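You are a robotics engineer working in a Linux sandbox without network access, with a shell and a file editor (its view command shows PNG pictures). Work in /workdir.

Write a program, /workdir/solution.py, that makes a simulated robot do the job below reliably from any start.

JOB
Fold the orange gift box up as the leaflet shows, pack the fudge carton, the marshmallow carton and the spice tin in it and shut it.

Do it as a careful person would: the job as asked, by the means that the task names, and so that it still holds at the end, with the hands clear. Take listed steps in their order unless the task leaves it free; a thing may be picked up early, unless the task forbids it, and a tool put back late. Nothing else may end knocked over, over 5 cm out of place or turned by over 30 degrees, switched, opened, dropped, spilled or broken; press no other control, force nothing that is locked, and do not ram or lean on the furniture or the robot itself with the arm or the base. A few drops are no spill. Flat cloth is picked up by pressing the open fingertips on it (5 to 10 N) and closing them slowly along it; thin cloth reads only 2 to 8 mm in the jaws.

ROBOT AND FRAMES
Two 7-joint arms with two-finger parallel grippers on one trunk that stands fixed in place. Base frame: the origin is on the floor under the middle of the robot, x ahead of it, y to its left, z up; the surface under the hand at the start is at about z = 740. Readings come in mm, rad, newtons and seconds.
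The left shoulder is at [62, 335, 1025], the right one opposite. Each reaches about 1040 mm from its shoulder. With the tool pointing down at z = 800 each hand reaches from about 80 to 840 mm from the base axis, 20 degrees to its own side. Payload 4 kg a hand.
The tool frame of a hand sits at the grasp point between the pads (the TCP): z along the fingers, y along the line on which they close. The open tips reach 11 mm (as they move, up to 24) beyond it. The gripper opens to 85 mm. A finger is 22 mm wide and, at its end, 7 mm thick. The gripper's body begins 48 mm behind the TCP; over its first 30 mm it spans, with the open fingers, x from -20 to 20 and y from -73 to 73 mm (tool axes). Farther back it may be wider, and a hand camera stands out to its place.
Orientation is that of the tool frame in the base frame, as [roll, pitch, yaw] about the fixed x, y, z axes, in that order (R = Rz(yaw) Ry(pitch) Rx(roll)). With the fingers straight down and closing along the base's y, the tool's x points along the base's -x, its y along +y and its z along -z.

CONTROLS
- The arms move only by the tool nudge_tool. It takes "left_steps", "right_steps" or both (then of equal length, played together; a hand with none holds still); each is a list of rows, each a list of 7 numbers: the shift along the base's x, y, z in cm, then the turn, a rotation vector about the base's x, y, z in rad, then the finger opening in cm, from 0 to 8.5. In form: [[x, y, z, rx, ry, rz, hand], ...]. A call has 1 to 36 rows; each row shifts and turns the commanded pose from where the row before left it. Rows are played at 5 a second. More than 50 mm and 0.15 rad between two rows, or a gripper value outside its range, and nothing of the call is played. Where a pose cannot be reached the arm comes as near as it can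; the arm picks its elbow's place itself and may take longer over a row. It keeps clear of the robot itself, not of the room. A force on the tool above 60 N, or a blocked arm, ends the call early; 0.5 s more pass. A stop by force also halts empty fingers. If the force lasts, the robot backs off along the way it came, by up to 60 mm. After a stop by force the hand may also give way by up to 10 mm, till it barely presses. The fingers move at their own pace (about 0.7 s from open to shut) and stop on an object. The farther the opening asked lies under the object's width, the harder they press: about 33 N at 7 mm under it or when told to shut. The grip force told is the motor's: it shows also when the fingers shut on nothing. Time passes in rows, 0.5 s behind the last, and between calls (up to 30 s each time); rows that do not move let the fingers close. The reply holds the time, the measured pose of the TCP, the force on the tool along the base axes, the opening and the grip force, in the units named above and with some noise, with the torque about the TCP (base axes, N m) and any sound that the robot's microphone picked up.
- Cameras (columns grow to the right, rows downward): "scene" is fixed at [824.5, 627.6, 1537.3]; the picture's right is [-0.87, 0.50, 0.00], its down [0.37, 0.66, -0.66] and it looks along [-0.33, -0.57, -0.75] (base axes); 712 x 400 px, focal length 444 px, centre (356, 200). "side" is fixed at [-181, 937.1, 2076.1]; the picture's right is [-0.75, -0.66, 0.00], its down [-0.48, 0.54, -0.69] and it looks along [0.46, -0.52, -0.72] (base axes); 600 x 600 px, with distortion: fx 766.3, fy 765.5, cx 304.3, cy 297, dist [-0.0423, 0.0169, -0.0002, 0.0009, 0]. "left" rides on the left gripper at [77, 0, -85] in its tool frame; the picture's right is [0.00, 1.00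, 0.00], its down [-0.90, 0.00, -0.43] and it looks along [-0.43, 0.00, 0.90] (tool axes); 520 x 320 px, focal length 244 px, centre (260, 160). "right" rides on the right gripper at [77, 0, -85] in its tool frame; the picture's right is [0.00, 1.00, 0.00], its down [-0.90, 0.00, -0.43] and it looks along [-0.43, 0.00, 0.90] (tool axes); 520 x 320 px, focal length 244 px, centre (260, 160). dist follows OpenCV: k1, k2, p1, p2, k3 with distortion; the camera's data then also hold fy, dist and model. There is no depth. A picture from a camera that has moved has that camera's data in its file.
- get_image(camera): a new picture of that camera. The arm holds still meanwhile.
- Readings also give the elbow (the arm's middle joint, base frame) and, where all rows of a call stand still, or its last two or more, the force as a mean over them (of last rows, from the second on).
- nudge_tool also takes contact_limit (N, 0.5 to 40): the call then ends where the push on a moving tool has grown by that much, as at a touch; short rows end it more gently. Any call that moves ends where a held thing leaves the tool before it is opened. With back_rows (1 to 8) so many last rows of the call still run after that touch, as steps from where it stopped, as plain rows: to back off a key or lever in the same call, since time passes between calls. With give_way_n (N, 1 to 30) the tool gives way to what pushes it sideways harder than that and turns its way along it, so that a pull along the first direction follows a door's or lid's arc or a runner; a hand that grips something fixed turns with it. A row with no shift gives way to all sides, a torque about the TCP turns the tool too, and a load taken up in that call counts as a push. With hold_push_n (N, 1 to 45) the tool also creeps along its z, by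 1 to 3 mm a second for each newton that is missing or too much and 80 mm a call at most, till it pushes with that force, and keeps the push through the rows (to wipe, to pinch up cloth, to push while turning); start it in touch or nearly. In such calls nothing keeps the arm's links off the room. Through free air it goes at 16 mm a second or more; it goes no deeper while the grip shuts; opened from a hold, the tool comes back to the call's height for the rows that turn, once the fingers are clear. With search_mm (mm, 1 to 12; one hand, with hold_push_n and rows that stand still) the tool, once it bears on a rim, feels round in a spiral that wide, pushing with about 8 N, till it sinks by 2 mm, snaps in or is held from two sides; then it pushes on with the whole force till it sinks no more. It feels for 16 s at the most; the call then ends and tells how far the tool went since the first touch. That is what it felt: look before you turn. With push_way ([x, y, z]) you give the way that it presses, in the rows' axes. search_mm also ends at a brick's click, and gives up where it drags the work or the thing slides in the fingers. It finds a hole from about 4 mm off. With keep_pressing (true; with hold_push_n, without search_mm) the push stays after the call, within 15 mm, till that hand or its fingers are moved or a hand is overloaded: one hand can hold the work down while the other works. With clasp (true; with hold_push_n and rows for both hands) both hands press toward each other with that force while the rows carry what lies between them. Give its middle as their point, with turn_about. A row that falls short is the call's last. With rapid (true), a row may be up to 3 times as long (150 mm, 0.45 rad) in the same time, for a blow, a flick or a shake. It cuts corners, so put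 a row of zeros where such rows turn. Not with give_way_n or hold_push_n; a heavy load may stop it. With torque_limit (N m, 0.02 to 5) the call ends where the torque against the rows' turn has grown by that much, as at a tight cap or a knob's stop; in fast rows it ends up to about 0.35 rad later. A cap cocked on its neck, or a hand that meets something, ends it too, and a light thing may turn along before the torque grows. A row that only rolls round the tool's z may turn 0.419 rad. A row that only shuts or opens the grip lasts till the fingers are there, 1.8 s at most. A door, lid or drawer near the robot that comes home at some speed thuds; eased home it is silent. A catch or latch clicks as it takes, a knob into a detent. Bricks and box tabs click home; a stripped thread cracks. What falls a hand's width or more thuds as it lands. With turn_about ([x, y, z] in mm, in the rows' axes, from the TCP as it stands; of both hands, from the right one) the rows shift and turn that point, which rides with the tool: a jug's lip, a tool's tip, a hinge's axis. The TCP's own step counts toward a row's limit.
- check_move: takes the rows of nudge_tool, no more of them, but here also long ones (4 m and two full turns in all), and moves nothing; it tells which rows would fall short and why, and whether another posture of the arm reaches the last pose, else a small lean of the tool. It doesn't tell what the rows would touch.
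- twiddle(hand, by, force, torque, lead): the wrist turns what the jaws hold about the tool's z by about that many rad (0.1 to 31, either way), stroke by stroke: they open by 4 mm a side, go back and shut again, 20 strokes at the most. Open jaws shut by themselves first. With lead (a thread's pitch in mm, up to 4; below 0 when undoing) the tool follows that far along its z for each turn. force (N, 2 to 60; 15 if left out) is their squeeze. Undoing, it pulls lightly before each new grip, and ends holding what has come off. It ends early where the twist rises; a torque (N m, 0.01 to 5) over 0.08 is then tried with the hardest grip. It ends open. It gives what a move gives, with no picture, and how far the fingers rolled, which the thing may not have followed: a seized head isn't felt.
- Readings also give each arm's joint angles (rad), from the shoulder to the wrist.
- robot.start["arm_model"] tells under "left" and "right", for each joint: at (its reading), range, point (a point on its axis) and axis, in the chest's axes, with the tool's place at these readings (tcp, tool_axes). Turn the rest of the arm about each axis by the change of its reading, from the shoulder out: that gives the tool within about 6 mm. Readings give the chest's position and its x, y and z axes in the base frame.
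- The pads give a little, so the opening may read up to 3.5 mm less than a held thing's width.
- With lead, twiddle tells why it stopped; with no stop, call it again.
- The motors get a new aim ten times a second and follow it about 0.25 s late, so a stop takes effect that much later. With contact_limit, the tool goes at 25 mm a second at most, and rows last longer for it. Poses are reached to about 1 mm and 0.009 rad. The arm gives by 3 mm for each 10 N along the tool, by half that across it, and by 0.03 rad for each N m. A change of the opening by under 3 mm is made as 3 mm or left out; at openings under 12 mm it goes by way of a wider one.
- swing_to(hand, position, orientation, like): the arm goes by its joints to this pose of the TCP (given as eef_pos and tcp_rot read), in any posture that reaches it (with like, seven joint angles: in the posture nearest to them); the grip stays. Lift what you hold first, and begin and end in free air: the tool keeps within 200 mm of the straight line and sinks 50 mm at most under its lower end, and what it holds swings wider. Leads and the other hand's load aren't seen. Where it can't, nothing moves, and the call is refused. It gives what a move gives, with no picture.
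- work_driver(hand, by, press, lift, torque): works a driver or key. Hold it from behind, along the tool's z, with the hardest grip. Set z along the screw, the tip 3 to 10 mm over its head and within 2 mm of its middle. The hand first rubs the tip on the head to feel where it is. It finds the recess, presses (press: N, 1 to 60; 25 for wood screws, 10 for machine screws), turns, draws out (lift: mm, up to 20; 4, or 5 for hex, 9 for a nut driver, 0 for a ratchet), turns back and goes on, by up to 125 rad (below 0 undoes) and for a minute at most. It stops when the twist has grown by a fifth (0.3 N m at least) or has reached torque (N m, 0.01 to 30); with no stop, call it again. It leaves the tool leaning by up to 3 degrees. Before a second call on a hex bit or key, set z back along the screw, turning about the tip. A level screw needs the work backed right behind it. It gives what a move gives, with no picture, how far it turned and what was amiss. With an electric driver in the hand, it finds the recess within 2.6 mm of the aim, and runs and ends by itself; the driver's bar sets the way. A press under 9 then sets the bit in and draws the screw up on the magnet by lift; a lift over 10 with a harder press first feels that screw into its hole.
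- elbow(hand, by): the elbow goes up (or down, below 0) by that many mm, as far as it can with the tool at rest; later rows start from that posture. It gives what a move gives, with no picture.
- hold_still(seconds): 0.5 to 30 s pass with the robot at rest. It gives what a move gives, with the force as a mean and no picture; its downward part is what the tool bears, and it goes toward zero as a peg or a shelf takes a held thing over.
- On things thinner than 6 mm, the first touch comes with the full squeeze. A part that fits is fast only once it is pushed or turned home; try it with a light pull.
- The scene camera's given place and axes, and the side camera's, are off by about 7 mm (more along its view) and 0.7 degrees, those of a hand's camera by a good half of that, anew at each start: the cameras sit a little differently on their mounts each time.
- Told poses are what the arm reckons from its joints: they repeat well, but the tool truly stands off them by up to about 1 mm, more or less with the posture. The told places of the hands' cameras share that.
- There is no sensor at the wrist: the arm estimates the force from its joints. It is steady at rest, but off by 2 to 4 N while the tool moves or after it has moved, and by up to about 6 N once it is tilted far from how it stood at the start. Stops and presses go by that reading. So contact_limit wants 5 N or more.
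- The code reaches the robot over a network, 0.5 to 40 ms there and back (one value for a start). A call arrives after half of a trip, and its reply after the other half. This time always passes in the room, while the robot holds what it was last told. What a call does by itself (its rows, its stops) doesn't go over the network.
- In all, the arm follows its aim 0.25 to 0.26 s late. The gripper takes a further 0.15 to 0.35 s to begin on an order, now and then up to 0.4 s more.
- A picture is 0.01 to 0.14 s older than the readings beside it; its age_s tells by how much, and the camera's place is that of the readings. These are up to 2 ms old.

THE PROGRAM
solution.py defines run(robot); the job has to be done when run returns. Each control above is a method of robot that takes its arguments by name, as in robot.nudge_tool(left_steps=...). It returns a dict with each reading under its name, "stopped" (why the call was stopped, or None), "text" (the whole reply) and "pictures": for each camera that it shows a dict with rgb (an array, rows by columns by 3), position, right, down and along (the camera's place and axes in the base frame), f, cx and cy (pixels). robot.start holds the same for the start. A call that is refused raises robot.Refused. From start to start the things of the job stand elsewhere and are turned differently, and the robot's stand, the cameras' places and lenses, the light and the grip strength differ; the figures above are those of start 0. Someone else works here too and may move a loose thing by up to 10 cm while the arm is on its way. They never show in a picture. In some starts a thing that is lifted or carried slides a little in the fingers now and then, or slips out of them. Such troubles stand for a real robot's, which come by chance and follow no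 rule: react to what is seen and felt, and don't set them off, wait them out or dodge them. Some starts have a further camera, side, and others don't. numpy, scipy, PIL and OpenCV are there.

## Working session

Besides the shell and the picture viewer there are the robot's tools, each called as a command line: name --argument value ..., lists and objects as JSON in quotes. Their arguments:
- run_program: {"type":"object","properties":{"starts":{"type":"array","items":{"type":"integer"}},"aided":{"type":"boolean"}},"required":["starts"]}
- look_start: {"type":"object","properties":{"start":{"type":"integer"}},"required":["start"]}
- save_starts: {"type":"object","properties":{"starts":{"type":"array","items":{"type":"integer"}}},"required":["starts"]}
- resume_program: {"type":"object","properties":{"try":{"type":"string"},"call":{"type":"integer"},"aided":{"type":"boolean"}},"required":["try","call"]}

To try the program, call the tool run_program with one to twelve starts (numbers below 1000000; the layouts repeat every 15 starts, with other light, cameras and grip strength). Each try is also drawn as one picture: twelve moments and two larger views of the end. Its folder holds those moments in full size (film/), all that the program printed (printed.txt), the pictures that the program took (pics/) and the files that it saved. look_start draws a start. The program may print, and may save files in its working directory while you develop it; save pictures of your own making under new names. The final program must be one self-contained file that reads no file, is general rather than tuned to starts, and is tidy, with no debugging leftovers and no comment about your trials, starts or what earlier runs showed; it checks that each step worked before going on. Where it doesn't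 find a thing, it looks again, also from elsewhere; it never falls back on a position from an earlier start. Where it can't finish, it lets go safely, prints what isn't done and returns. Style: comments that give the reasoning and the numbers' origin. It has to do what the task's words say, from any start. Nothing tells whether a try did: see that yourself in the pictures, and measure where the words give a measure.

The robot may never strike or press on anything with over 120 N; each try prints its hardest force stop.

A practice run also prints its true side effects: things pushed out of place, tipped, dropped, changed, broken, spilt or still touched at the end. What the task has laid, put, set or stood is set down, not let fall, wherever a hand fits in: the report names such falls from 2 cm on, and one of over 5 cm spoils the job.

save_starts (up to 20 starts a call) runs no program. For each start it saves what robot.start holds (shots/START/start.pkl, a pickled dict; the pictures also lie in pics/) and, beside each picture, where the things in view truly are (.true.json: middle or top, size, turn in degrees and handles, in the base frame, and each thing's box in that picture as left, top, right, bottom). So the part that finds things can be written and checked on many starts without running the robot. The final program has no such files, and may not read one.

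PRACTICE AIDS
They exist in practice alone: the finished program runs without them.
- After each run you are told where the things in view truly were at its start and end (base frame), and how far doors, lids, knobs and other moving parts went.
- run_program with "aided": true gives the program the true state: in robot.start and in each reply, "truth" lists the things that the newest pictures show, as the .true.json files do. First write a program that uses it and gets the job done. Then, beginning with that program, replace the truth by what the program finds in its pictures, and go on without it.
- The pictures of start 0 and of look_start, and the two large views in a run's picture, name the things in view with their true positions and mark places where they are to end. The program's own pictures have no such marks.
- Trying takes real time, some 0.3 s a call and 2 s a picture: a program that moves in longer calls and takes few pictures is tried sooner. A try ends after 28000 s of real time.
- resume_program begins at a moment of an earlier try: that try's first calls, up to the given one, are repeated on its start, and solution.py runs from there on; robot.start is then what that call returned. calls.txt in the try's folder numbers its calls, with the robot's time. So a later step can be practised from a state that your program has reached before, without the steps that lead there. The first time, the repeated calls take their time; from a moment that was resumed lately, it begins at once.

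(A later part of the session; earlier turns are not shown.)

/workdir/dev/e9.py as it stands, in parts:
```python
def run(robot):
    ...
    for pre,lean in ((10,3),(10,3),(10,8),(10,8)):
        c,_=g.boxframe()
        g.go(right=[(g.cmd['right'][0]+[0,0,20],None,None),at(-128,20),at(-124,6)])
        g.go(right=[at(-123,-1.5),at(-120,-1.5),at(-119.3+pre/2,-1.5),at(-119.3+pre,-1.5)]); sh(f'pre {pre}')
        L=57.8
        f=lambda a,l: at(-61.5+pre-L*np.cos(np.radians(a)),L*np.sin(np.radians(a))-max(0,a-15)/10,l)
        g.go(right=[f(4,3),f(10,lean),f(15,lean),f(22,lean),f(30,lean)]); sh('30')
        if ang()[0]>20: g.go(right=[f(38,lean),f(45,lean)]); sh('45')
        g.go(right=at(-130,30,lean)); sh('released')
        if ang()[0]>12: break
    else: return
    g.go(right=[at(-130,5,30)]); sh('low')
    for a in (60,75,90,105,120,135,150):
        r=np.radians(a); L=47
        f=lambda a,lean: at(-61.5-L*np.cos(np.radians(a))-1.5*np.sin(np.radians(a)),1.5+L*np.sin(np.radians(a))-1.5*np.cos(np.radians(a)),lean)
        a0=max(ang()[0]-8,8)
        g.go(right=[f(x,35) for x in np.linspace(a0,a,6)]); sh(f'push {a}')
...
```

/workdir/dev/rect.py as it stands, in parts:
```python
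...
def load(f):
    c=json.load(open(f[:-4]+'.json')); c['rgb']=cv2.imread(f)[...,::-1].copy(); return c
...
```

View /tmp/a.png

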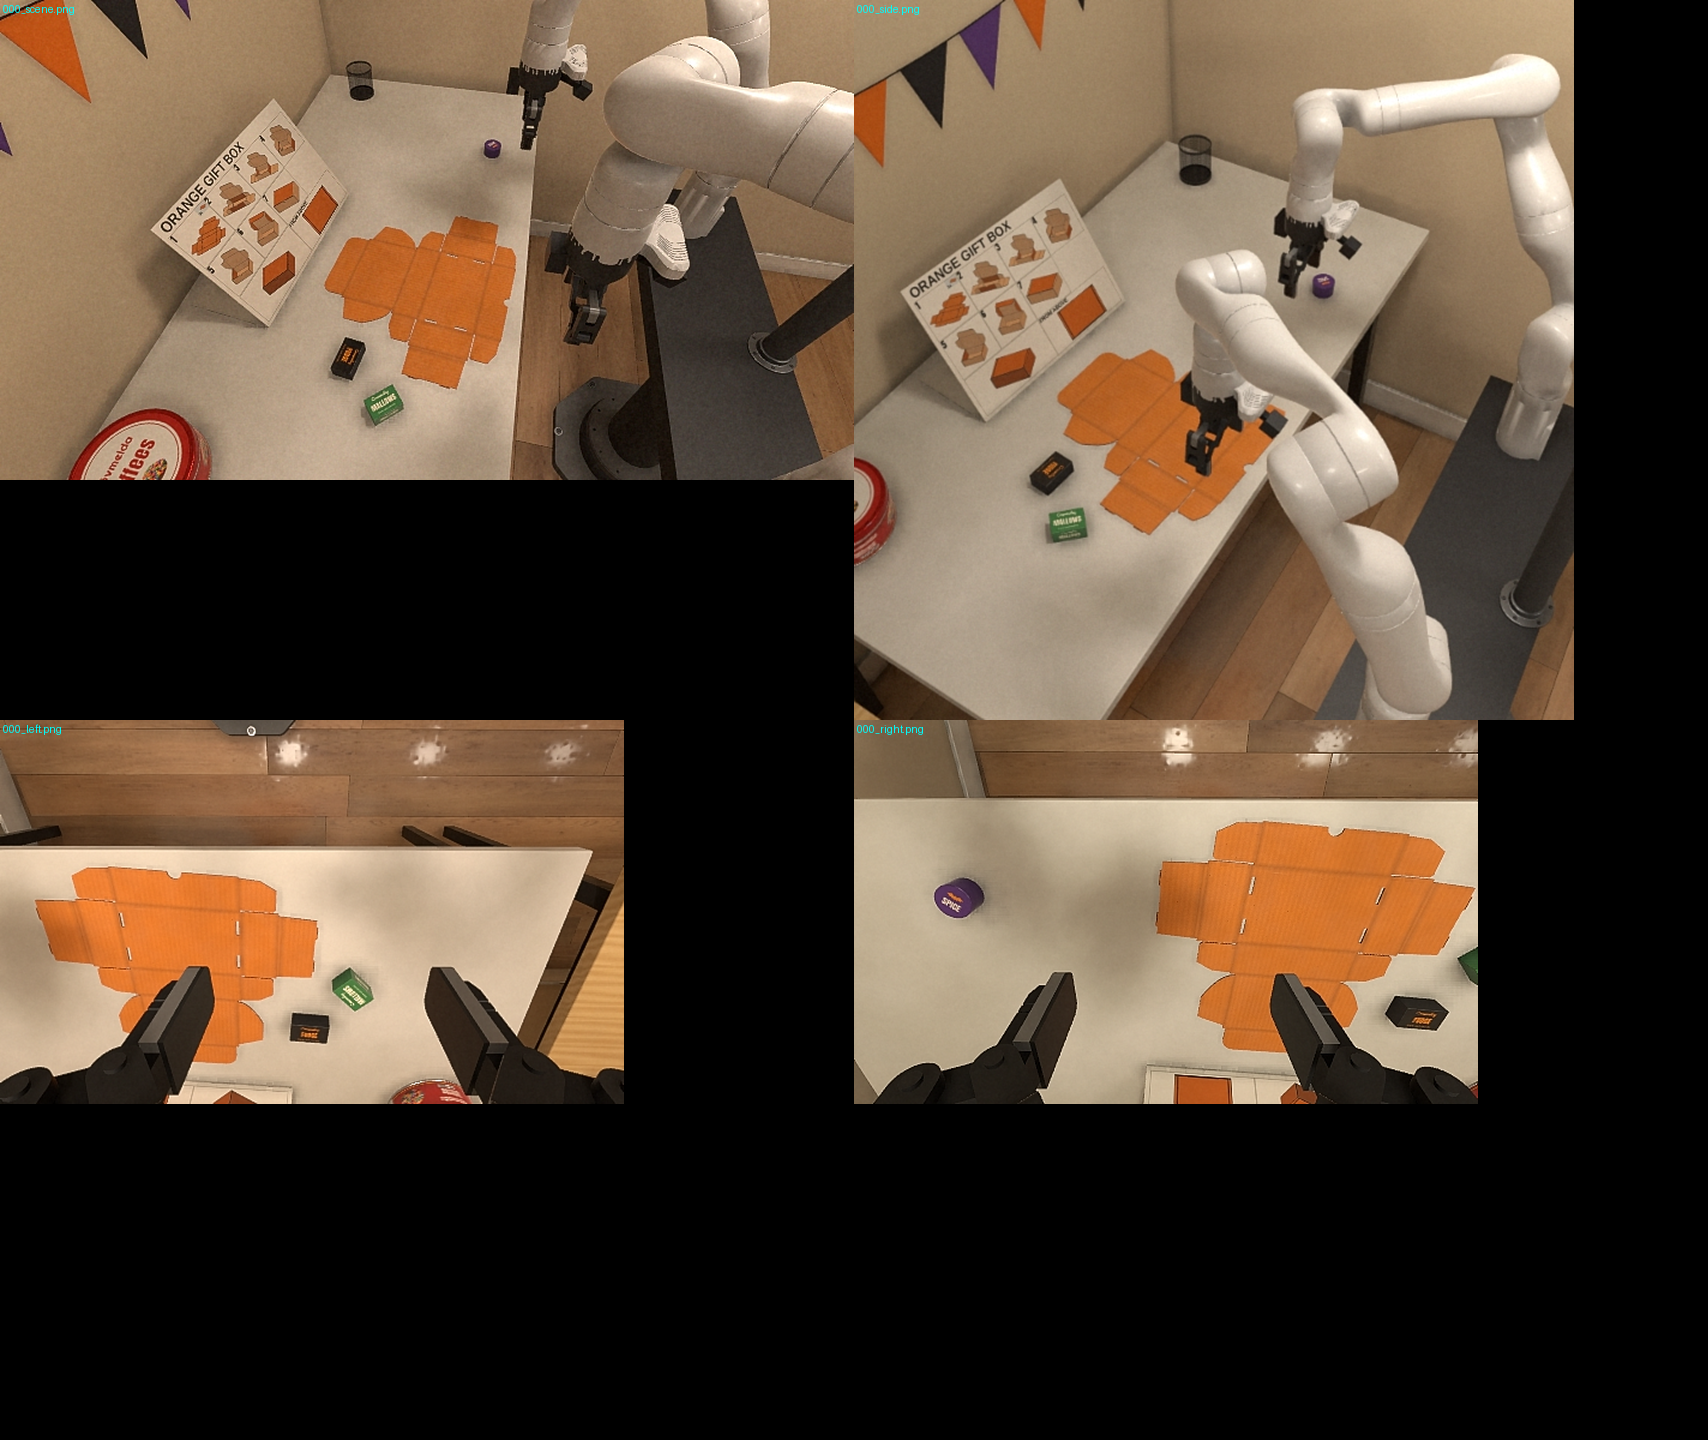

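```bash
cd /workdir
cat > dev/core.py <<'E'
import math, time, pickle
import numpy as np
import cv2
from scipy.spatial.transform import Rotation as Rot
np.set_printoptions(precision=1, suppress=True, linewidth=200)
TABLE=740.
HANDS={1:'right',-1:'left'}
U,V,Z=np.eye(3)
def unit(v):
    v=np.asarray(v,float); return v/np.linalg.norm(v)
def rot(axis,deg): return Rot.from_rotvec(unit(axis)*np.radians(deg)).as_matrix()
def sin(d): return math.sin(math.radians(d))
def cos(d): return math.cos(math.radians(d))
def tiplen(o): return 24-(math.sqrt(57**2-6**2)-math.sqrt(57**2-(o/2-6)**2))
def attitude(cam=180,out=0,near=0):
    """right hand, box axes: camera toward azimuth cam (0 = +v, 90 = inward, 180 = front); body leaning out / toward the robot"""
    return rot(U,near)@rot(V,out)@rot(Z,cam)@np.column_stack([V,U,-Z])
class Frame:
    def __init__(s,x,y,yaw): s.c=np.array([x,y,TABLE],float); s.yaw=yaw; s.B=rot(Z,yaw)
    def world(s,p): return s.c+s.B@np.asarray(p,float)
    def local(s,p): return (np.asarray(p,float)-s.c)@s.B
    def pose(s,side,tip,R,o=0,finger=0):
        """finger: +1/-1 = the pad tip on the tool's +y/-y side is put at tip"""
        p=np.asarray(tip,float)-R@np.array([0,finger*o/2,tiplen(o)])
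        M=np.diag([side,1.,1.])
        return s.world(M@p), s.B@M@R@np.diag([1.,side,1.]), o
def odd(rep):
    return [l for l in rep['text'].split('\n') if l.strip() and not any(l.startswith(k) for k in ('t:','left_','right_','chest','left joints','right joints'))]
class Rig:
    def __init__(s,robot):
        s.r=robot; s.last=robot.start; s.cmd={}; s.truth={}; s.n=0
        s.note(robot.start); s.n=0
        for h in HANDS:
            s.sync(h); s.cmd[h][2]=s.last[HANDS[h]+'_opening']
    def note(s,rep):
        s.n+=1
        if 'left_eef_pos' in rep: s.last=rep
        if rep.get('truth'):
            t=rep['truth']; t=t['things'] if isinstance(t,dict) else t
            for x in t: s.truth[x['name'].replace('orange gift box ','')]=dict(x,n=s.n)
        return rep
    def pose(s,h):
        return np.array(s.last[HANDS[h]+'_eef_pos'],float), Rot.from_euler('xyz',s.last[HANDS[h]+'_tcp_rot']).as_matrix()
    def force(s,h): return np.array(s.last[HANDS[h]+'_force'])
    def opening(s,h): return s.last[HANDS[h]+'_opening']
    def sync(s,h):
        p,R=s.pose(h); s.cmd[h]=[p,R,s.cmd[h][2] if h in s.cmd else 85.]
    def go(s,paths,step=45.,turn=0.14,**kw):
        """paths: {side: [(p,R,open[,step])...]}"""
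        paths={h:(w if isinstance(w,list) else [w]) for h,w in paths.items()}
        n=max(len(w) for w in paths.values())
        rows={h:[] for h in paths}; cur={h:list(s.cmd[h]) for h in paths}; st={h:[] for h in paths}
        for i in range(n):
            tg={}; m=1
            for h,w in paths.items():
                w=w[min(i,len(w)-1)]; t=[c if a is None else a for a,c in zip(w,cur[h])]; t[0]=np.asarray(t[0],float)
                rv=Rot.from_matrix(t[1]@cur[h][1].T).as_rotvec(); tg[h]=(t,rv)
                m=max(m,math.ceil(np.linalg.norm(t[0]-cur[h][0])/(w[3] if len(w)>3 else step)-1e-6),math.ceil(np.linalg.norm(rv)/turn-1e-6))
            for h,(t,rv) in tg.items():
                for k in range(m):
                    o=cur[h][2]+(t[2]-cur[h][2])*(k+1)/m
                    rows[h].append([*map(float,(t[0]-cur[h][0])/m/10),*map(float,rv/m),float(min(8.5,max(0,o/10)))])
                    st[h].append([cur[h][0]+(t[0]-cur[h][0])*(k+1)/m,Rot.from_rotvec(rv*(k+1)/m).as_matrix()@cur[h][1],o])
                cur[h]=t
        N=len(next(iter(rows.values())))
        for a in range(0,N,36):
            rep=s.note(s.r.nudge_tool(**{HANDS[h]+'_steps':r[a:a+36] for h,r in rows.items()},**kw))
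            if odd(rep): print('  TEXT',odd(rep))
            if rep['stopped']:
                print('  STOPPED',rep['stopped'])
                for h in paths: s.sync(h)
                return rep
            for h in paths: s.cmd[h]=st[h][min(a+36,N)-1]
        if 'hold_push_n' in kw or 'give_way_n' in kw:
            for h in paths: s.sync(h)
        return rep
    def grip(s,h,o): return s.go({h:(None,None,o)})
    def wait(s,t):
        rep=s.note(s.r.hold_still(seconds=t))
        if odd(rep): print('  TEXT',odd(rep))
    def pic(s,cam):
        rep=s.note(s.r.get_image(camera=cam)); return rep['pictures'][cam]
    def show(s,tag=''):
        b=s.truth['orange gift box']; F=s.box()
        o=f"#{s.n} {tag} t={s.last['t']:.1f} box {b['centre']} {b['yaw']} {b['tilt']}"
        for h in (-1,1):
            p,R=s.pose(h)
            o+=f" | {HANDS[h][0]} e{(p-s.cmd[h][0])@F.B} F{s.force(h)@F.B} o{s.opening(h):.1f} j7 {s.last[HANDS[h]+'_joint angles'][6]:.1f}"
        print(o); print('     ',' '.join(f"{''.join(w[0] for w in k.split()) if ' ' in k else k}={v['now']:.0f}" for k,v in sorted(s.truth.items()) if 'now' in v and v['n']==s.n))
    def box(s):
        b=s.truth['orange gift box']; return Frame(*b['centre'][:2],b['yaw'])
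def slow(w,step): return (*w[:3],step)
def shifted(w,d): return (w[0]+np.asarray(d,float),*w[1:3])
E
cat > dev/fold.py <<'E'
def drag(g,h,box,goal,at=(0,20),cam=180):
    R=attitude(cam); P=lambda F,z: F.pose(h,(at[0],at[1],z),R,85)
    g.go({h:[P(box,90),P(box,15),slow(P(box,-1.5),5)]})
    n=max(1,math.ceil(abs(goal.yaw-box.yaw)/20))
    mid=[Frame(*(box.c+(goal.c-box.c)*k/n)[:2],box.yaw+(goal.yaw-box.yaw)*k/n) for k in range(1,n+1)]
    g.go({h:[P(F,-1.5) for F in mid]},step=20,turn=.1); g.show('dragged')
    g.go({h:[slow(P(goal,10),6),P(goal,80)]})
def front_wall(g,box,lean=35):
    RL=attitude(180,30,-20)
    hold=lambda z,d=0: box.pose(-1,(-20-d,15-d,z),RL)
    def at(v,z,l): return box.pose(1,(42,v,z),attitude(-90,0,l),85,1)
    g.go({-1:[box.pose(-1,(120,40,110),RL)],1:[box.pose(1,(150,-60,130),attitude(c),85) for c in (90,0,-90)]})
    g.go({-1:[hold(40),hold(12),slow(hold(-6,2),5)],1:[at(-135,40,lean),at(-130,-12,lean),at(-130,-12,lean)]}); g.show('held')
    def edge(a,l,pre=2.5,d=12):
        return at(-61.5-(57.8-pre)*cos(a)+d*sin(l),1.5+(57.8-pre)*sin(a)-d*cos(l),l)
    def tip(a,l=35,r=47): return at(-61.5-r*cos(a)-1.5*sin(a),1.5+r*sin(a)-1.5*cos(a),l)
    g.go({1:[slow(edge(0,lean),6)]+[edge(a,lean) for a in (8,16,25,35,45)]}); g.show('hooked')
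    g.go({1:[tip(a,lean+(35-lean)*(a-60)/78) for a in np.linspace(60,138,7)]}); g.show('over')
    g.wait(4)
    g.go({1:[tip(a) for a in (120,100,80,65)]+[at(-100,90,20)]}); g.show('front done')
def back_wall(g,box,edge_v):
    RL=attitude(180,25,0)
    L=lambda u,v,z: box.pose(-1,(u,v,z),RL)
    Rw=attitude(180,50,0); RW=Rw
    def under(a,u=112,r=135,R=Rw,n=6):
        return box.pose(1,(u,61.5+r*cos(a)+n*sin(a),1.5+r*sin(a)-n*cos(a)),R)
    g.go({1:[box.pose(1,(190,0,130),attitude(c),0) for c in (-90,0,90,180)]+[box.pose(1,(165,196,50),Rw),box.pose(1,(165,196,10),Rw)]}); g.show('beside wing')
    g.go({-1:[L(0,-46,70),L(0,-46,14),slow(L(0,-46,-2.5),3)]}); g.show('tilted'); g.pic('scene'); g.pic('right')
    g.go({1:[slow(box.pose(1,(105,196,8),Rw),15)]}); g.show('under')
    g.go({-1:[slow(L(0,-46,12),4),L(-40,25,25),L(-45,30,14),slow(L(-47,30,-5),4)]}); g.show('held')
    g.go({1:[under(a,105,n=11) for a in np.linspace(10,50,4)]}); g.show('half')
    g.go({1:[under(a,105,n=11) for a in np.linspace(60,100,4)]}); g.show('up'); g.pic('scene')
    g.wait(2)
    g.go({1:[under(a,105,n=11) for a in (85,70,55,40)]+[under(40,190)]}); g.show('released'); g.pic('scene')
E
cat > dev/m1.py <<'E'
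def run(robot):
    g=Rig(robot); XE=437.
    g.pic('side'); g.show('start')
    goal=Frame(XE+90,-30,-90)
    drag(g,1,g.box(),goal); g.show('off')
    front_wall(g,g.box())
    box=g.box(); goal=Frame(XE+22,-30,-90)
    g.go({-1:[shifted(g.cmd[-1],(0,0,25)),box.pose(-1,(0,10,60),attitude(180),85)],1:box.pose(1,(190,-60,130),attitude(-90),85)})
    drag(g,-1,box,goal); g.show('off')
    back_wall(g,g.box(),-22)
E
cat > dev/mk.sh <<'E'
#!/bin/bash
cd /workdir/dev; cat core.py fold.py $1 > ../solution.py; python -m py_compile ../solution.py
E
chmod +x dev/mk.sh; dev/mk.sh m1.py; python - <<'E'
exec(open('/workdir/dev/core.py').read())
print(attitude(180), attitude(-90,0,35), attitude(180,50,0),sep='\n')
F=Frame(500,0,-90); print(F.pose(1,(0,0,0),attitude(180))); print(F.pose(-1,(0,0,0),attitude(90,30)))
E
```

```text
[[-0. -1.  0.]
 [-1.  0.  0.]
 [ 0.  0. -1.]]
[[ 1.   0.   0. ]
 [ 0.  -0.8  0.6]
 [ 0.  -0.6 -0.8]]
[[-0.  -0.6 -0.8]
 [-1.   0.   0. ]
 [ 0.   0.8 -0.6]]
(array([500.,   0., 764.]), array([[-1., -0.,  0.],
       [-0.,  1.,  0.],
       [ 0.,  0., -1.]]), 0)
(array([500. ,  12. , 760.8]), array([[ 0. , -1. ,  0. ],
       [-0.9, -0. , -0.5],
       [ 0.5,  0. , -0.9]]), 0)
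```

run_program --starts '[4]' --aided true

```text
start 4: the program ran to its end; ended at 60 s after 27 calls; force stops 0; side effects: gift box is still touched; picture: runs/013_start4/film.png
truly, at the start (base frame, mm): orange gift box middle [591.0, -22.0, 741.0], turned -95.0 degrees; fudge carton middle [772.0, 188.0, 755.0], turned 84.0 degrees; orange gift box inside top [595.0, -22.0, 743.0], turned -95.0 degrees; marshmallow carton middle [680.0, 263.0, 756.0], turned -137.0 degrees; spice tin middle [566.0, -516.0, 756.0], turned 52.0 degrees; orange gift box right inner wall middle [576.0, -213.0, 741.0], turned to 0.0 degrees (shut 90.0, open 0.0); orange gift box right front ear middle [492.0, -136.0, 741.0], turned to -0.0 degrees (shut 90.0, open 0.0); orange gift box right wall top middle [578.0, -181.0, 741.0], turned to 0.0 degrees (shut 90.0, open 0.0); orange gift box right outer wall middle [581.0, -149.0, 741.0], turned to 0.0 degrees (shut 90.0, open 0.0); orange gift box right back ear middle [670.0, -151.0, 741.0], turned to 0.0 degrees (shut 90.0, open 0.0); orange gift box left front ear middle [512.0, 107.0, 741.0], turned to -0.0 degrees (shut 90.0, open 0.0); orange gift box front wall middle [501.0, -14.0, 741.0], turned to 0.0 degrees (shut 90.0, open 0.0); orange gift box left inner wall middle [607.0, 169.0, 741.0], turned to 0.0 degrees (shut 90.0, open 0.0); orange gift box left wall top middle [604.0, 138.0, 741.0], turned to 0.0 degrees (shut 90.0, open 0.0); orange gift box left outer wall middle [602.0, 105.0, 741.0], turned to 0.0 degrees (shut 90.0, open 0.0); orange gift box back wall middle [682.0, -29.0, 741.0], turned to -0.0 degrees (shut 90.0, open 0.0)
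truly, at the end (base frame, mm): orange gift box middle [488.0, -31.0, 741.0], turned -90.0 degrees; fudge carton middle [772.0, 188.0, 755.0], turned 84.0 degrees; orange gift box inside top [492.0, -31.0, 743.0], turned -90.0 degrees; marshmallow carton middle [680.0, 263.0, 756.0], turned -137.0 degrees; spice tin middle [566.0, -516.0, 756.0], turned 52.0 degrees; orange gift box back wall middle [579.0, -31.0, 741.0], turned to 0.0 degrees (shut 90.0, open 0.0); orange gift box right outer wall middle [488.0, -159.0, 742.0], turned to 0.1 degrees (shut 90.0, open 0.0); orange gift box front wall middle [419.0, -31.0, 769.0], turned to 74.8 degrees (shut 90.0, open 0.0); orange gift box right back ear middle [577.0, -154.0, 742.0], turned to 0.4 degrees (shut 90.0, open 0.0); orange gift box right wall top middle [487.0, -191.0, 742.0], turned to -0.0 degrees (shut 90.0, open 0.0); orange gift box right front ear middle [419.0, -153.0, 768.0], turned to 0.1 degrees (shut 90.0, open 0.0); orange gift box right lid wing middle [668.0, -140.0, 742.0], turned to 0.1 degrees (shut 90.0, open 0.0); orange gift box lid middle [667.0, -32.0, 742.0], turned to -0.0 degrees (shut 90.0, open 0.0); orange gift box right inner wall middle [487.0, -223.0, 742.0], turned to -0.0 degrees (shut 90.0, open 0.0); orange gift box left outer wall middle [488.0, 96.0, 742.0], turned to 0.1 degrees (shut 90.0, open 0.0); orange gift box left back ear middle [577.0, 91.0, 742.0], turned to 0.0 degrees (shut 90.0, open 0.0)
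truly, parts that move: orange gift box right inner wall turns from 90 (shut) to 0 (open) degrees: 0 at the start, 0 to 0 on the way, -0 at the end; orange gift box right front ear turns from 90 (shut) to 0 (open) degrees: -0 at the start, -0 to 0.2 on the way, 0.1 at the end; orange gift box right wall top turns from 90 (shut) to 0 (open) degrees: 0 at the start, 0 to 0 on the way, -0 at the end; orange gift box right outer wall turns from 90 (shut) to 0 (open) degrees: 0 at the start, 0 to 0.1 on the way, 0.1 at the end; orange gift box right back ear turns from 90 (shut) to 0 (open) degrees: 0 at the start, 0 to 0.4 on the way, 0.4 at the end; orange gift box left front ear turns from 90 (shut) to 0 (open) degrees: -0 at the start, -0 to -0 on the way, -0 at the end; orange gift box front wall turns from 90 (shut) to 0 (open) degrees: 0 at the start, 0 to 132.3 on the way, 74.8 at the end; orange gift box left inner wall turns from 90 (shut) to 0 (open) degrees: 0 at the start, 0 to 0 on the way, -0 at the end
.0, 741.0] -92.0 0 | l e[-0.1  4.3 13. ] F[-4.4 -0.7 20.4] o0.0 j7 2.5 | r e[ 0.8 -1.4  1.7] F[-0.3 -0.8  4.7] o85.5 j7 -1.8
      bw=0 fw=132 lbe=0 lfe=-0 low=0 lid=0 rbe=0 rfe=0 riw=0 row=0 rwt=0
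#10 front done t=27.1 box [550.0, -27.0, 741.0] -92.0 0 | l e[-0.   4.4 13. ] F[-4.2 -0.9 20.6] o0.0 j7 2.5 | r e[-0.2 -0.9  0.6] F[-1.7  1.6  0.9] o85.2 j7 -2.0
      bw=0 fw=76 lbe=0 lfe=-0 low=0 lwt=-0 lid=0 rbe=0 rfe=0 row=0 rwt=0
#13 dragged t=33.0 box [488.0, -30.0, 741.0] -90.0 0 | l e[0.6 2.3 3.9] F[-0.9  4.1  7.8] o85.5 j7 2.0 | r e[-0.2 -0.2  0.5] F[-0.6  0.3 -1.5] o85.2 j7 -1.5
      bw=-0 fw=75 lbe=0 lfe=-0 low=0 lwt=-0 rbe=0 rfe=0 riw=-0 row=0 rwt=-0
#14 off t=34.3 box [487.0, -30.0, 742.0] -90.0 0 | l e[-0.3 -0.2  0. ] F[-1.6  0.4  0.2] o85.2 j7 2.0 | r e[-0.3 -0.1  0.5] F[-0.8  0.2 -1.4] o85.2 j7 -1.5
      bw=-0 fw=75 lbe=0 lfe=-0 low=0 lwt=-0 rbe=0 rfe=0 riw=-0 row=0 rwt=-0
#16 beside wing t=44.5 box [487.0, -30.0, 742.0] -90.0 0 | l e[-0.1  0.   0.4] F[-0.5  1.   0.1] o85.2 j7 2.0 | r e[ 0.3 -0.3  0.2] F[-2.3  2.7 -1. ] o0.0 j7 3.0
      bw=-0 fw=75 lbe=0 lfe=-0 low=0 lwt=-0 rbe=0 rfe=0 rlw=0 row=0 rwt=-0
#17 tilted t=47.5 box [487.0, -30.0, 742.0] -90.0 0 | l e[-0.3 -0.4  6.1] F[-3.6 -1.7 14.1] o0.0 j7 2.1 | r e[-0.1 -0.5  0.5] F[-2.   2.5 -1. ] o0.0 j7 3.0
      bw=-0 fw=75 lbe=0 lfe=-0 low=0 lwt=-0 rbe=0 rfe=0 rlw=0 row=0 rwt=-0
#20 under t=49.0 box [487.0, -30.0, 742.0] -90.0 0 | l e[-0.3 -0.3  6.1] F[-3.5 -1.5 14.3] o0.0 j7 2.1 | r e[ 0.2 -0.   0.4] F[-1.3  1.9 -1.1] o0.0 j7 3.0
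      bw=-0 fw=75 lfe=-0 low=0 lwt=-0 lid=0 rbe=0 rfe=0 rlw=0 row=0 tf=-0
#21 held t=51.9 box [488.0, -31.0, 741.0] -90.0 0 | l e[-0.1  1.2  8.8] F[-6.2 -2.9 16.1] o0.0 j7 2.2 | r e[ 0.2 -0.2  0.4] F[-1.4  2.  -0.7] o0.0 j7 3.0
      bw=0 fw=75 low=0 lid=-0 rbe=0 rfe=0 riw=-0 rlw=0 row=0 rwt=-0 tf=-0
#22 half t=54.0 box [488.0, -31.0, 741.0] -90.0 0 | l e[0.  1.2 8.8] F[-5.9 -2.5 16.3] o0.0 j7 2.2 | r e[-0.2  0.2 -0.6] F[-1.9  1.7 -0.8] o0.0 j7 2.8
      bw=0 fw=75 lbe=0 low=0 lid=-0 rbe=0 rfe=0 riw=-0 rlw=0 row=0 rwt=-0
#23 up t=55.3 box [488.0, -31.0, 741.0] -90.0 0 | l e[0.1 1.3 8.8] F[-6.  -2.4 16.3] o0.0 j7 2.2 | r e[-0.2  0.1 -0.2] F[-2.2  2.8 -0.4] o0.0 j7 2.7
      bw=0 fw=75 lbe=0 low=0 lid=-0 rbe=0 rfe=0 riw=-0 rlw=0 row=0 rwt=-0
#26 released t=59.7 box [488.0, -31.0, 741.0] -90.0 0 | l e[0.2 1.3 8.8] F[-5.6 -2.3 16.5] o0.0 j7 2.2 | r e[ 0.   0.2 -0. ] F[-2.6  2.  -1.5] o0.0 j7 3.0
      bw=0 fw=75 lbe=0 low=0 lid=-0 rbe=0 rfe=0 riw=-0 rlw=0 row=0 rwt=-0
```

```bash
cd /workdir; head -16 runs/013_start4/printed.txt; cat runs/013_start4/calls.txt | cut -c1-150
```

```text
#1 start t=0.0 box [591.0, -22.0, 741.0] -95.0 0 | l e[0. 0. 0.] F[0. 0. 0.] o85.2 j7 2.4 | r e[0. 0. 0.] F[0. 0. 0.] o85.2 j7 2.5
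      bw=-0 fw=0 lfe=-0 liw=0 low=0 lwt=0 rbe=0 rfe=-0 riw=0 row=0 rwt=0
#3 dragged t=4.6 box [549.0, -24.0, 741.0] -92.0 0 | l e[ 0.  -0.1  0. ] F[ 0.5 -0.6  0.2] o85.2 j7 2.4 | r e[-0.9  2.8  4.2] F[-1.7  3.9  6.2] o85.5 j7 2.1
      bw=-0 fw=0 lbe=0 lfe=0 low=0 lwt=-0 lid=0 rbe=0 rfe=0 row=0 rwt=0
#4 off t=5.9 box [548.0, -25.0, 741.0] -92.0 0 | l e[0. 0. 0.] F[ 0.2 -0.3  0.2] o85.2 j7 2.4 | r e[-0.4 -0.6  0.9] F[-1.   1.5 -0.1] o85.2 j7 2.1
      bw=-0 fw=0 lbe=0 lfe=0 low=0 lwt=-0 lid=0 rbe=0 rfe=0 row=0 rwt=0
#6 held t=16.4 box [548.0, -25.0, 741.0] -92.0 0 | l e[-1.5  2.3 13. ] F[-6.9 -4.4 21.9] o0.0 j7 2.5 | r e[ 0.  -0.9  0.9] F[-1.8  0.7  0.1] o85.2 j7 -2.0
      bw=0 fw=0 lbe=0 lfe=0 low=0 lwt=-0 lid=0 rbe=0 rfe=0 row=0 rwt=0
#7 hooked t=18.7 box [550.0, -27.0, 741.0] -92.0 0 | l e[-0.1  4.3 13. ] F[-4.2 -0.5 20.5] o0.0 j7 2.5 | r e[ 1.8 -3.8 -1. ] F[ 0.9 -4.4 -0.6] o85.2 j7 -1.9
      bw=0 fw=41 lbe=0 lfe=0 low=0 lwt=-0 lid=0 rbe=0 rfe=0 row=0 rwt=0
#8 over t=20.6 box [550.0, -27.0, 741.0] -92.0 0 | l e[-0.1  4.3 13. ] F[-4.4 -0.7 20.4] o0.0 j7 2.5 | r e[ 0.8 -1.4  1.7] F[-0.3 -0.8  4.7] o85.5 j7 -1.8
      bw=0 fw=132 lbe=0 lfe=-0 low=0 lid=0 rbe=0 rfe=0 riw=0 row=0 rwt=0
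#10 front done t=27.1 box [550.0, -27.0, 741.0] -92.0 0 | l e[-0.   4.4 13. ] F[-4.2 -0.9 20.6] o0.0 j7 2.5 | r e[-0.2 -0.9  0.6] F[-1.7  1.6  0.9] o85.2 j7 -2.0
      bw=0 fw=76 lbe=0 lfe=-0 low=0 lwt=-0 lid=0 rbe=0 rfe=0 row=0 rwt=0
#13 dragged t=33.0 box [488.0, -30.0, 741.0] -90.0 0 | l e[0.6 2.3 3.9] F[-0.9  4.1  7.8] o85.5 j7 2.0 | r e[-0.2 -0.2  0.5] F[-0.6  0.3 -1.5] o85.2 j7 -1.5
      bw=-0 fw=75 lbe=0 lfe=-0 low=0 lwt=-0 rbe=0 rfe=0 riw=-0 row=0 rwt=-0
1 0.1 s get_image
2 3.3 s nudge_tool
3 4.6 s nudge_tool
4 5.9 s nudge_tool
5 13.6 s nudge_tool
6 16.4 s nudge_tool
7 18.7 s nudge_tool
8 20.6 s nudge_tool
9 25.1 s hold_still
10 27.1 s nudge_tool
11 29.5 s nudge_tool
12 31.4 s nudge_tool
13 33.0 s nudge_tool
14 34.3 s nudge_tool
15 42.1 s nudge_tool
16 44.5 s nudge_tool
17 47.5 s nudge_tool
18 47.5 s get_image
19 47.5 s get_image
20 49.0 s nudge_tool
21 51.9 s nudge_tool
22 54.0 s nudge_tool
23 55.3 s nudge_tool
24 55.3 s get_image
25 57.9 s hold_still
26 59.7 s nudge_tool
27 59.7 s get_image
```

View /workdir/runs/013_start4/film.png

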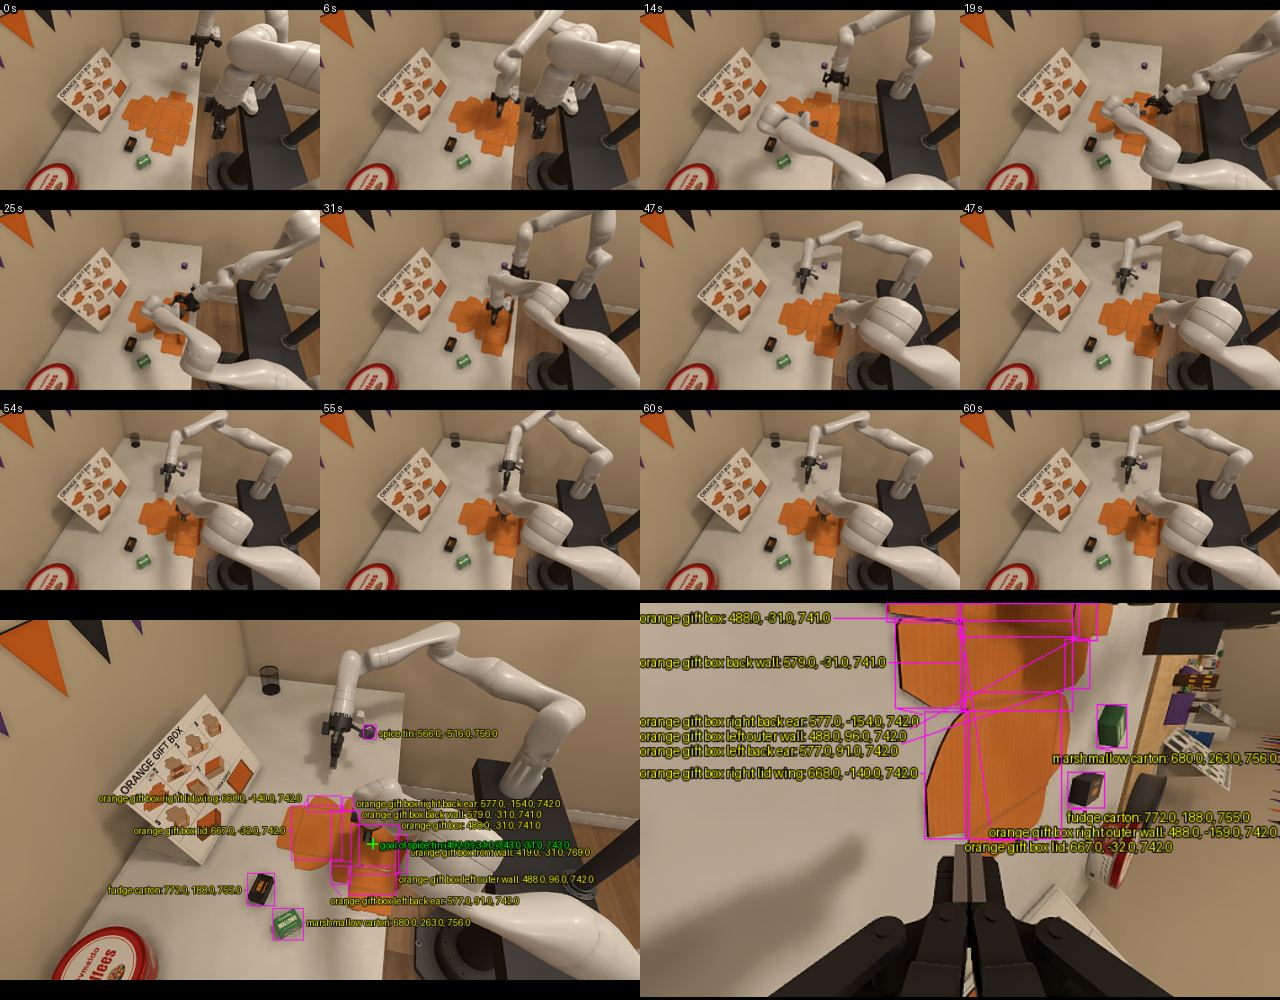

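```bash
cd /workdir; cat > dev/m2.py <<'E'
def run(robot):
    g=Rig(robot); g.pic('side'); sg=-1
    for name,z,step,o,out,near,dy,dyaw in (('a',-1.5,6,85,0,0,50,0),('b',-6,20,85,0,0,50,0),('c',-6,6,85,0,0,50,0),('d',-3,20,0,0,0,50,0),('e',-5,20,85,0,20,50,0),('f',-5,20,0,25,0,50,0),('g',-6,20,85,0,0,0,30),('h',-10,20,85,0,0,0,30),('i',-10,20,85,0,0,50,0),('j',-6,20,50,0,0,50,0)):
        box=g.box(); R=attitude(180,out,near); P=lambda F,z: F.pose(1,(0,20,z),R,o)
        goal=Frame(box.c[0],box.c[1]+sg*dy,box.yaw+sg*dyaw); sg=-sg
        g.go({1:[P(box,25),P(box,12),slow(P(box,z),5)]}); f0=g.force(1); e0=g.pose(1)[0]-g.cmd[1][0]
        g.go({1:P(goal,z)},step=step,turn=.08); b=g.box()
        print(name,z,step,o,'moved',b.c-box.c,b.yaw-box.yaw,'of',goal.c-box.c,goal.yaw-box.yaw,'F',f0,g.force(1),'e',e0,g.pose(1)[0]-g.cmd[1][0])
        g.go({1:slow(P(goal,15),10)})
E
dev/mk.sh m2.py
```

```text
(no output)
```

run_program --starts '[4]' --aided true

```text
start 4: the program ran to its end; ended at 46 s after 31 calls; force stops 0; side effects: none; picture: runs/014_start4/film.png
truly, at the start (base frame, mm): orange gift box middle [591.0, -22.0, 741.0], turned -95.0 degrees; fudge carton middle [772.0, 188.0, 755.0], turned 84.0 degrees; orange gift box inside top [595.0, -22.0, 743.0], turned -95.0 degrees; marshmallow carton middle [680.0, 263.0, 756.0], turned -137.0 degrees; spice tin middle [566.0, -516.0, 756.0], turned 52.0 degrees; orange gift box right inner wall middle [576.0, -213.0, 741.0], turned to 0.0 degrees (shut 90.0, open 0.0); orange gift box right front ear middle [492.0, -136.0, 741.0], turned to -0.0 degrees (shut 90.0, open 0.0); orange gift box right wall top middle [578.0, -181.0, 741.0], turned to 0.0 degrees (shut 90.0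, open 0.0); orange gift box right outer wall middle [581.0, -149.0, 741.0], turned to 0.0 degrees (shut 90.0, open 0.0); orange gift box right back ear middle [670.0, -151.0, 741.0], turned to 0.0 degrees (shut 90.0, open 0.0); orange gift box left front ear middle [512.0, 107.0, 741.0], turned to -0.0 degrees (shut 90.0, open 0.0); orange gift box front wall middle [501.0, -14.0, 741.0], turned to 0.0 degrees (shut 90.0, open 0.0); orange gift box left inner wall middle [607.0, 169.0, 741.0], turned to 0.0 degrees (shut 90.0, open 0.0); orange gift box left wall top middle [604.0, 138.0, 741.0], turned to 0.0 degrees (shut 90.0, open 0.0); orange gift box left outer wall middle [602.0, 105.0, 741.0], turned to 0.0 degrees (shut 90.0, open 0.0); orange gift box back wall middle [682.0, -29.0, 741.0], turned to -0.0 degrees (shut 90.0, open 0.0)
truly, at the end (base frame, mm): orange gift box middle [604.0, -5.0, 741.0], turned -95.0 degrees; fudge carton middle [772.0, 188.0, 755.0], turned 84.0 degrees; orange gift box inside top [608.0, -5.0, 743.0], turned -95.0 degrees; marshmallow carton middle [680.0, 263.0, 756.0], turned -137.0 degrees; spice tin middle [566.0, -516.0, 756.0], turned 52.0 degrees; orange gift box back wall middle [695.0, -12.0, 742.0], turned to 0.0 degrees (shut 90.0, open 0.0); orange gift box front wall middle [514.0, 3.0, 742.0], turned to 0.3 degrees (shut 90.0, open 0.0); orange gift box left outer wall middle [615.0, 122.0, 741.0], turned to -0.0 degrees (shut 90.0, open 0.0); orange gift box left back ear middle [704.0, 110.0, 742.0], turned to 0.5 degrees (shut 90.0, open 0.0); orange gift box left wall top middle [618.0, 155.0, 742.0], turned to 0.0 degrees (shut 90.0, open 0.0); orange gift box right outer wall middle [593.0, -132.0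, 742.0], turned to 0.2 degrees (shut 90.0, open 0.0); orange gift box left front ear middle [526.0, 125.0, 742.0], turned to 0.5 degrees (shut 90.0, open 0.0); orange gift box right back ear middle [683.0, -134.0, 742.0], turned to 0.4 degrees (shut 90.0, open 0.0); orange gift box lid middle [783.0, -20.0, 742.0], turned to -0.1 degrees (shut 90.0, open 0.0); orange gift box left inner wall middle [621.0, 186.0, 742.0], turned to 0.0 degrees (shut 90.0, open 0.0); orange gift box right front ear middle [505.0, -119.0, 742.0], turned to 0.3 degrees (shut 90.0, open 0.0)
truly, parts that move: orange gift box right inner wall turns from 90 (shut) to 0 (open) degrees: 0 at the start, 0 to 0 on the way, -0 at the end; orange gift box right front ear turns from 90 (shut) to 0 (open) degrees: -0 at the start, -0 to 0.4 on the way, 0.3 at the end; orange gift box right wall top turns from 90 (shut) to 0 (open) degrees: 0 at the start, -0.1 to 0 on the way, -0 at the end; orange gift box right outer wall turns from 90 (shut) to 0 (open) degrees: 0 at the start, 0 to 0.4 on the way, 0.2 at the end; orange gift box right back ear turns from 90 (shut) to 0 (open) degrees: 0 at the start, 0 to 0.5 on the way, 0.4 at the end; orange gift box left front ear turns from 90 (shut) to 0 (open) degrees: -0 at the start, -0 to 0.5 on the way, 0.5 at the end; orange gift box front wall turns from 90 (shut) to 0 (open) degrees: 0 at the start, 0 to 0.3 on the way, 0.3 at the end; orange gift box left inner wall turns from 90 (shut) to 0 (open) degrees: 0 at the start, 0 to 0 on the way, 0 at the end
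]
  TEXT ['stopped in row 3 (right hand): the held thing left the tool; the commanded pose is now the measured one']
  STOPPED stopped in row 3 (right hand): the held thing left the tool; the commanded pose is now the measured one
d -3 20 0 moved [ 1. 24.  0.] 0.0 of [ 0. 50.  0.] 0.0 F [-0.5 -1.4  7.6] [ 0.  -3.8  8.1] e [ 1.7 -0.3  6. ] [ 1.8 -1.4  6.2]
  TEXT ['stopped in row 2 (right hand): the held thing left the tool; the commanded pose is now the measured one']
  STOPPED stopped in row 2 (right hand): the held thing left the tool; the commanded pose is now the measured one
e -5 20 85 moved [  2. -26.   0.] 1.0 of [  0. -50.   0.] 0.0 F [-3.3 -2.5 16.9] [ 1.8  6.8 12.3] e [ 0.9  1.2 11.5] [ 2.1  7.7 10.6]
  TEXT ['stopped in row 2 (right hand): the held thing left the tool; the commanded pose is now the measured one']
  STOPPED stopped in row 2 (right hand): the held thing left the tool; the commanded pose is now the measured one
f -5 20 0 moved [ 3. 40.  0.] -1.0 of [ 0. 50.  0.] 0.0 F [-0.8 -1.  13.6] [ 0.6 -5.9 15.9] e [ 0.7 -0.2  8.7] [ 3.6 -2.4  8.9]
g -6 20 85 moved [1. 0. 0.] 0.0 of [0. 0. 0.] -30.0 F [-2.1 -0.6 10.7] [-0.2  4.3  9.6] e [0.4 0.7 8.9] [1.4 4.4 8.1]
  TEXT ['stopped in row 3 (right hand): the held thing left the tool; the commanded pose is now the measured one']
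  STOPPED stopped in row 3 (right hand): the held thing left the tool; the commanded pose is now the measured one
h -10 20 85 moved [2. 1. 0.] 1.0 of [0. 0. 0.] 30.0 F [-3.8 -2.6 17.9] [-0.3 -3.4 14. ] e [ 0.9  0.5 12.8] [ 2.9 -0.6 10.8]
  TEXT ['stopped in row 3 (right hand): the held thing left the tool; the commanded pose is now the measured one']
  STOPPED stopped in row 3 (right hand): the held thing left the tool; the commanded pose is now the measured one
i -10 20 85 moved [  3. -26.   0.] 0.0 of [  0. -50.   0.] 0.0 F [-3.9 -0.8 17.5] [ 0.3  4.9 14.8] e [ 0.7  1.1 12.7] [ 2.3  6.8 11.9]
  TEXT ['stopped in row 3 (right hand): the held thing left the tool; the commanded pose is now the measured one']
  STOPPED stopped in row 3 (right hand): the held thing left the tool; the commanded pose is now the measured one
j -6 20 50 moved [ 3. 31.  0.] -1.0 of [ 0. 50.  0.] 0.0 F [-2.6 -1.8 12.1] [ 1.9 -4.2 12.2] e [-0.3  0.4  9. ] [ 3.2 -2.5  9. ]
  TEXT ['stopped in row 3 (right hand): the held thing left the tool; the commanded pose is now the measured one']
  STOPPED stopped in row 3 (right hand): the held thing left the tool; the commanded pose is now the measured one
```

```bash
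cd /workdir; cat runs/014_start4/printed.txt | head -12
```

```text
a -1.5 6 85 moved [  2. -23.   0.] 1.0 of [  0. -50.   0.] 0.0 F [-1.  -0.9  7.1] [1.5 3.4 5.5] e [-0.1  0.3  4.7] [-0.1  2.3  4. ]
b -6 20 85 moved [ 2. 30.  0.] -1.0 of [ 0. 50.  0.] 0.0 F [-3.5 -3.5 13.3] [ 0.8 -4.9 12.6] e [ 0.  -0.3  8.8] [ 2.2 -3.6  8.3]
c -6 6 85 moved [  3. -26.   0.] 0.0 of [  0. -50.   0.] 0.0 F [-3.2 -1.1 13.8] [0.6 4.7 9.8] e [0.1 0.1 8.8] [0.6 4.4 7.8]
  TEXT ['stopped in row 3 (right hand): the held thing left the tool; the commanded pose is now the measured one']
  STOPPED stopped in row 3 (right hand): the held thing left the tool; the commanded pose is now the measured one
d -3 20 0 moved [ 1. 24.  0.] 0.0 of [ 0. 50.  0.] 0.0 F [-0.5 -1.4  7.6] [ 0.  -3.8  8.1] e [ 1.7 -0.3  6. ] [ 1.8 -1.4  6.2]
  TEXT ['stopped in row 2 (right hand): the held thing left the tool; the commanded pose is now the measured one']
  STOPPED stopped in row 2 (right hand): the held thing left the tool; the commanded pose is now the measured one
e -5 20 85 moved [  2. -26.   0.] 1.0 of [  0. -50.   0.] 0.0 F [-3.3 -2.5 16.9] [ 1.8  6.8 12.3] e [ 0.9  1.2 11.5] [ 2.1  7.7 10.6]
  TEXT ['stopped in row 2 (right hand): the held thing left the tool; the commanded pose is now the measured one']
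  STOPPED stopped in row 2 (right hand): the held thing left the tool; the commanded pose is now the measured one
f -5 20 0 moved [ 3. 40.  0.] -1.0 of [ 0. 50.  0.] 0.0 F [-0.8 -1.  13.6] [ 0.6 -5.9 15.9] e [ 0.7 -0.2  8.7] [ 3.6 -2.4  8.9]
```

```bash
cd /workdir
python - <<'E'
import pickle,numpy as np
np.set_printoptions(precision=2,suppress=True,linewidth=200)
for s in range(15):
    d=pickle.load(open(f'shots/{s}/start.pkl','rb'))
    print(s,*[f"{np.array(d[h+'_eef_pos']).round()} {np.array(d[h+'_joint angles'])} el {np.array(d[h+'_elbow']).round()}" for h in ('left','right')])
print(d['arm_model']['left']['range'], d['left_tcp_rot'],d['right_tcp_rot'],d.keys())
E
```

```text
0 [517. 354. 989.] [ 0.42  0.46  0.72  1.56 -0.31  1.25 -2.79] el [ 236.  259. 1401.] [ 440. -133. 1053.] [ 0.02  0.36 -0.65  1.47  0.22  1.38  2.46] el [ 204. -334. 1420.]
1 [ 479.  258. 1057.] [-0.26  0.34 -0.61  1.48  0.2   1.39  2.79] el [ 191.  372. 1423.] [ 510. -187.  995.] [-0.2   0.56 -0.84  1.45  0.42  1.31  2.47] el [ 275. -381. 1383.]
2 [ 430.  333. 1081.] [ 2.12 -0.71  1.32  1.62  0.69  1.7   2.36] el [ 211.  555. 1347.] [ 531. -117.  979.] [ 0.07  0.62 -0.63  1.32  0.36  1.31  2.44] el [ 303. -319. 1368.]
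3 [ 493.  388. 1064.] [ 0.58  0.44  1.1   1.46 -0.39  1.48 -2.62] el [ 218.  237. 1404.] [ 374.  -45. 1048.] [ 0.64  0.29 -0.13  1.51  0.04  1.34  2.37] el [ 159. -264. 1428.]
4 [ 416.  196. 1078.] [-0.47  0.35 -1.15  1.54  0.32  1.45  2.45] el [ 180.  401. 1422.] [ 494. -226. 1041.] [-0.39  0.52 -1.02  1.44  0.45  1.43  2.5 ] el [ 246. -415. 1392.]
5 [554. 294. 984.] [-0.56  0.85 -1.33  1.39  0.82  1.51  2.43] el [ 319.  504. 1307.] [ 500. -214. 1038.] [-0.37  0.57 -1.09  1.41  0.5   1.45  2.44] el [ 265. -420. 1381.]
6 [ 415.  198. 1072.] [-0.19  0.23 -0.69  1.57  0.15  1.4   2.63] el [ 148.  354. 1436.] [ 445. -115. 1065.] [ 0.13  0.37 -0.56  1.4   0.19  1.43  2.46] el [ 208. -317. 1418.]
7 [ 528.  126. 1014.] [ 0.07  0.58 -0.62  1.27  0.33  1.4   2.48] el [ 289.  322. 1378.] [ 473. -268. 1002.] [-0.5   0.46 -0.96  1.62  0.39  1.26  2.61] el [ 216. -425. 1404.]
8 [ 479.  256. 1054.] [-0.4   0.4  -0.85  1.48  0.3   1.4   2.68] el [ 204.  399. 1414.] [ 510. -186. 1019.] [-0.18  0.54 -0.81  1.4   0.39  1.37  2.5 ] el [ 266. -375. 1389.]
9 [ 462.  286. 1070.] [-0.66  0.44 -1.16  1.49  0.4   1.47  2.63] el [ 191.  443. 1408.] [ 515. -172. 1019.] [-0.13  0.56 -0.8   1.37  0.39  1.38  2.48] el [ 275. -367. 1385.]
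10 [508. 193. 991.] [-0.05  0.48 -0.53  1.48  0.25  1.24  2.63] el [ 251.  345. 1399.] [ 507. -195.  994.] [-0.24  0.56 -0.87  1.48  0.43  1.3   2.47] el [ 272. -389. 1383.]
11 [ 486.  477. 1054.] [ 0.2   0.41  0.82  1.43 -0.29  1.43 -2.52] el [ 228.  303. 1410.] [ 376.    8. 1016.] [ 0.81  0.39 -0.01  1.46  0.01  1.29  2.32] el [ 175. -216. 1413.]
12 [ 494.  227. 1053.] [-0.15  0.39 -0.56  1.42  0.21  1.4   2.72] el [ 213.  359. 1416.] [ 502. -205. 1008.] [-0.32  0.58 -1.    1.47  0.49  1.36  2.44] el [ 272. -409. 1380.]
13 [516. 358. 982.] [ 0.67  0.63  1.23  1.59 -0.61  1.36 -2.5 ] el [ 265.  181. 1361.] [ 458.  -39. 1000.] [ 0.52  0.48 -0.18  1.38  0.09  1.28  2.44] el [ 231. -238. 1398.]
14 [ 449.  306. 1073.] [-0.83  0.56 -1.46  1.53  0.55  1.55  2.51] el [ 199.  497. 1386.] [ 516. -173. 1001.] [-0.15  0.57 -0.81  1.41  0.42  1.33  2.46] el [ 281. -370. 1381.]
[[-3.05433, 3.05433], [-2.19911, 2.19911], [-3.05433, 3.05433], [0.03491, 2.53073], [-3.05433, 3.05433], [-2.04204, 2.04204], [-3.05433, 3.05433]] [3.142, 0.002, -3.14] [3.141, 0.002, 3.14] dict_keys(['stopped', 'text', 't', 'left_eef_pos', 'left_tcp_rot', 'left_force', 'left_moment', 'left_opening', 'left_grasp_force', 'left_joint angles', 'left_elbow', 'right_eef_pos', 'right_tcp_rot', 'right_force', 'right_moment', 'right_opening', 'right_grasp_force', 'right_joint angles', 'right_elbow', 'chest position', 'chest axes', 'pictures', 'arm_model'])
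```

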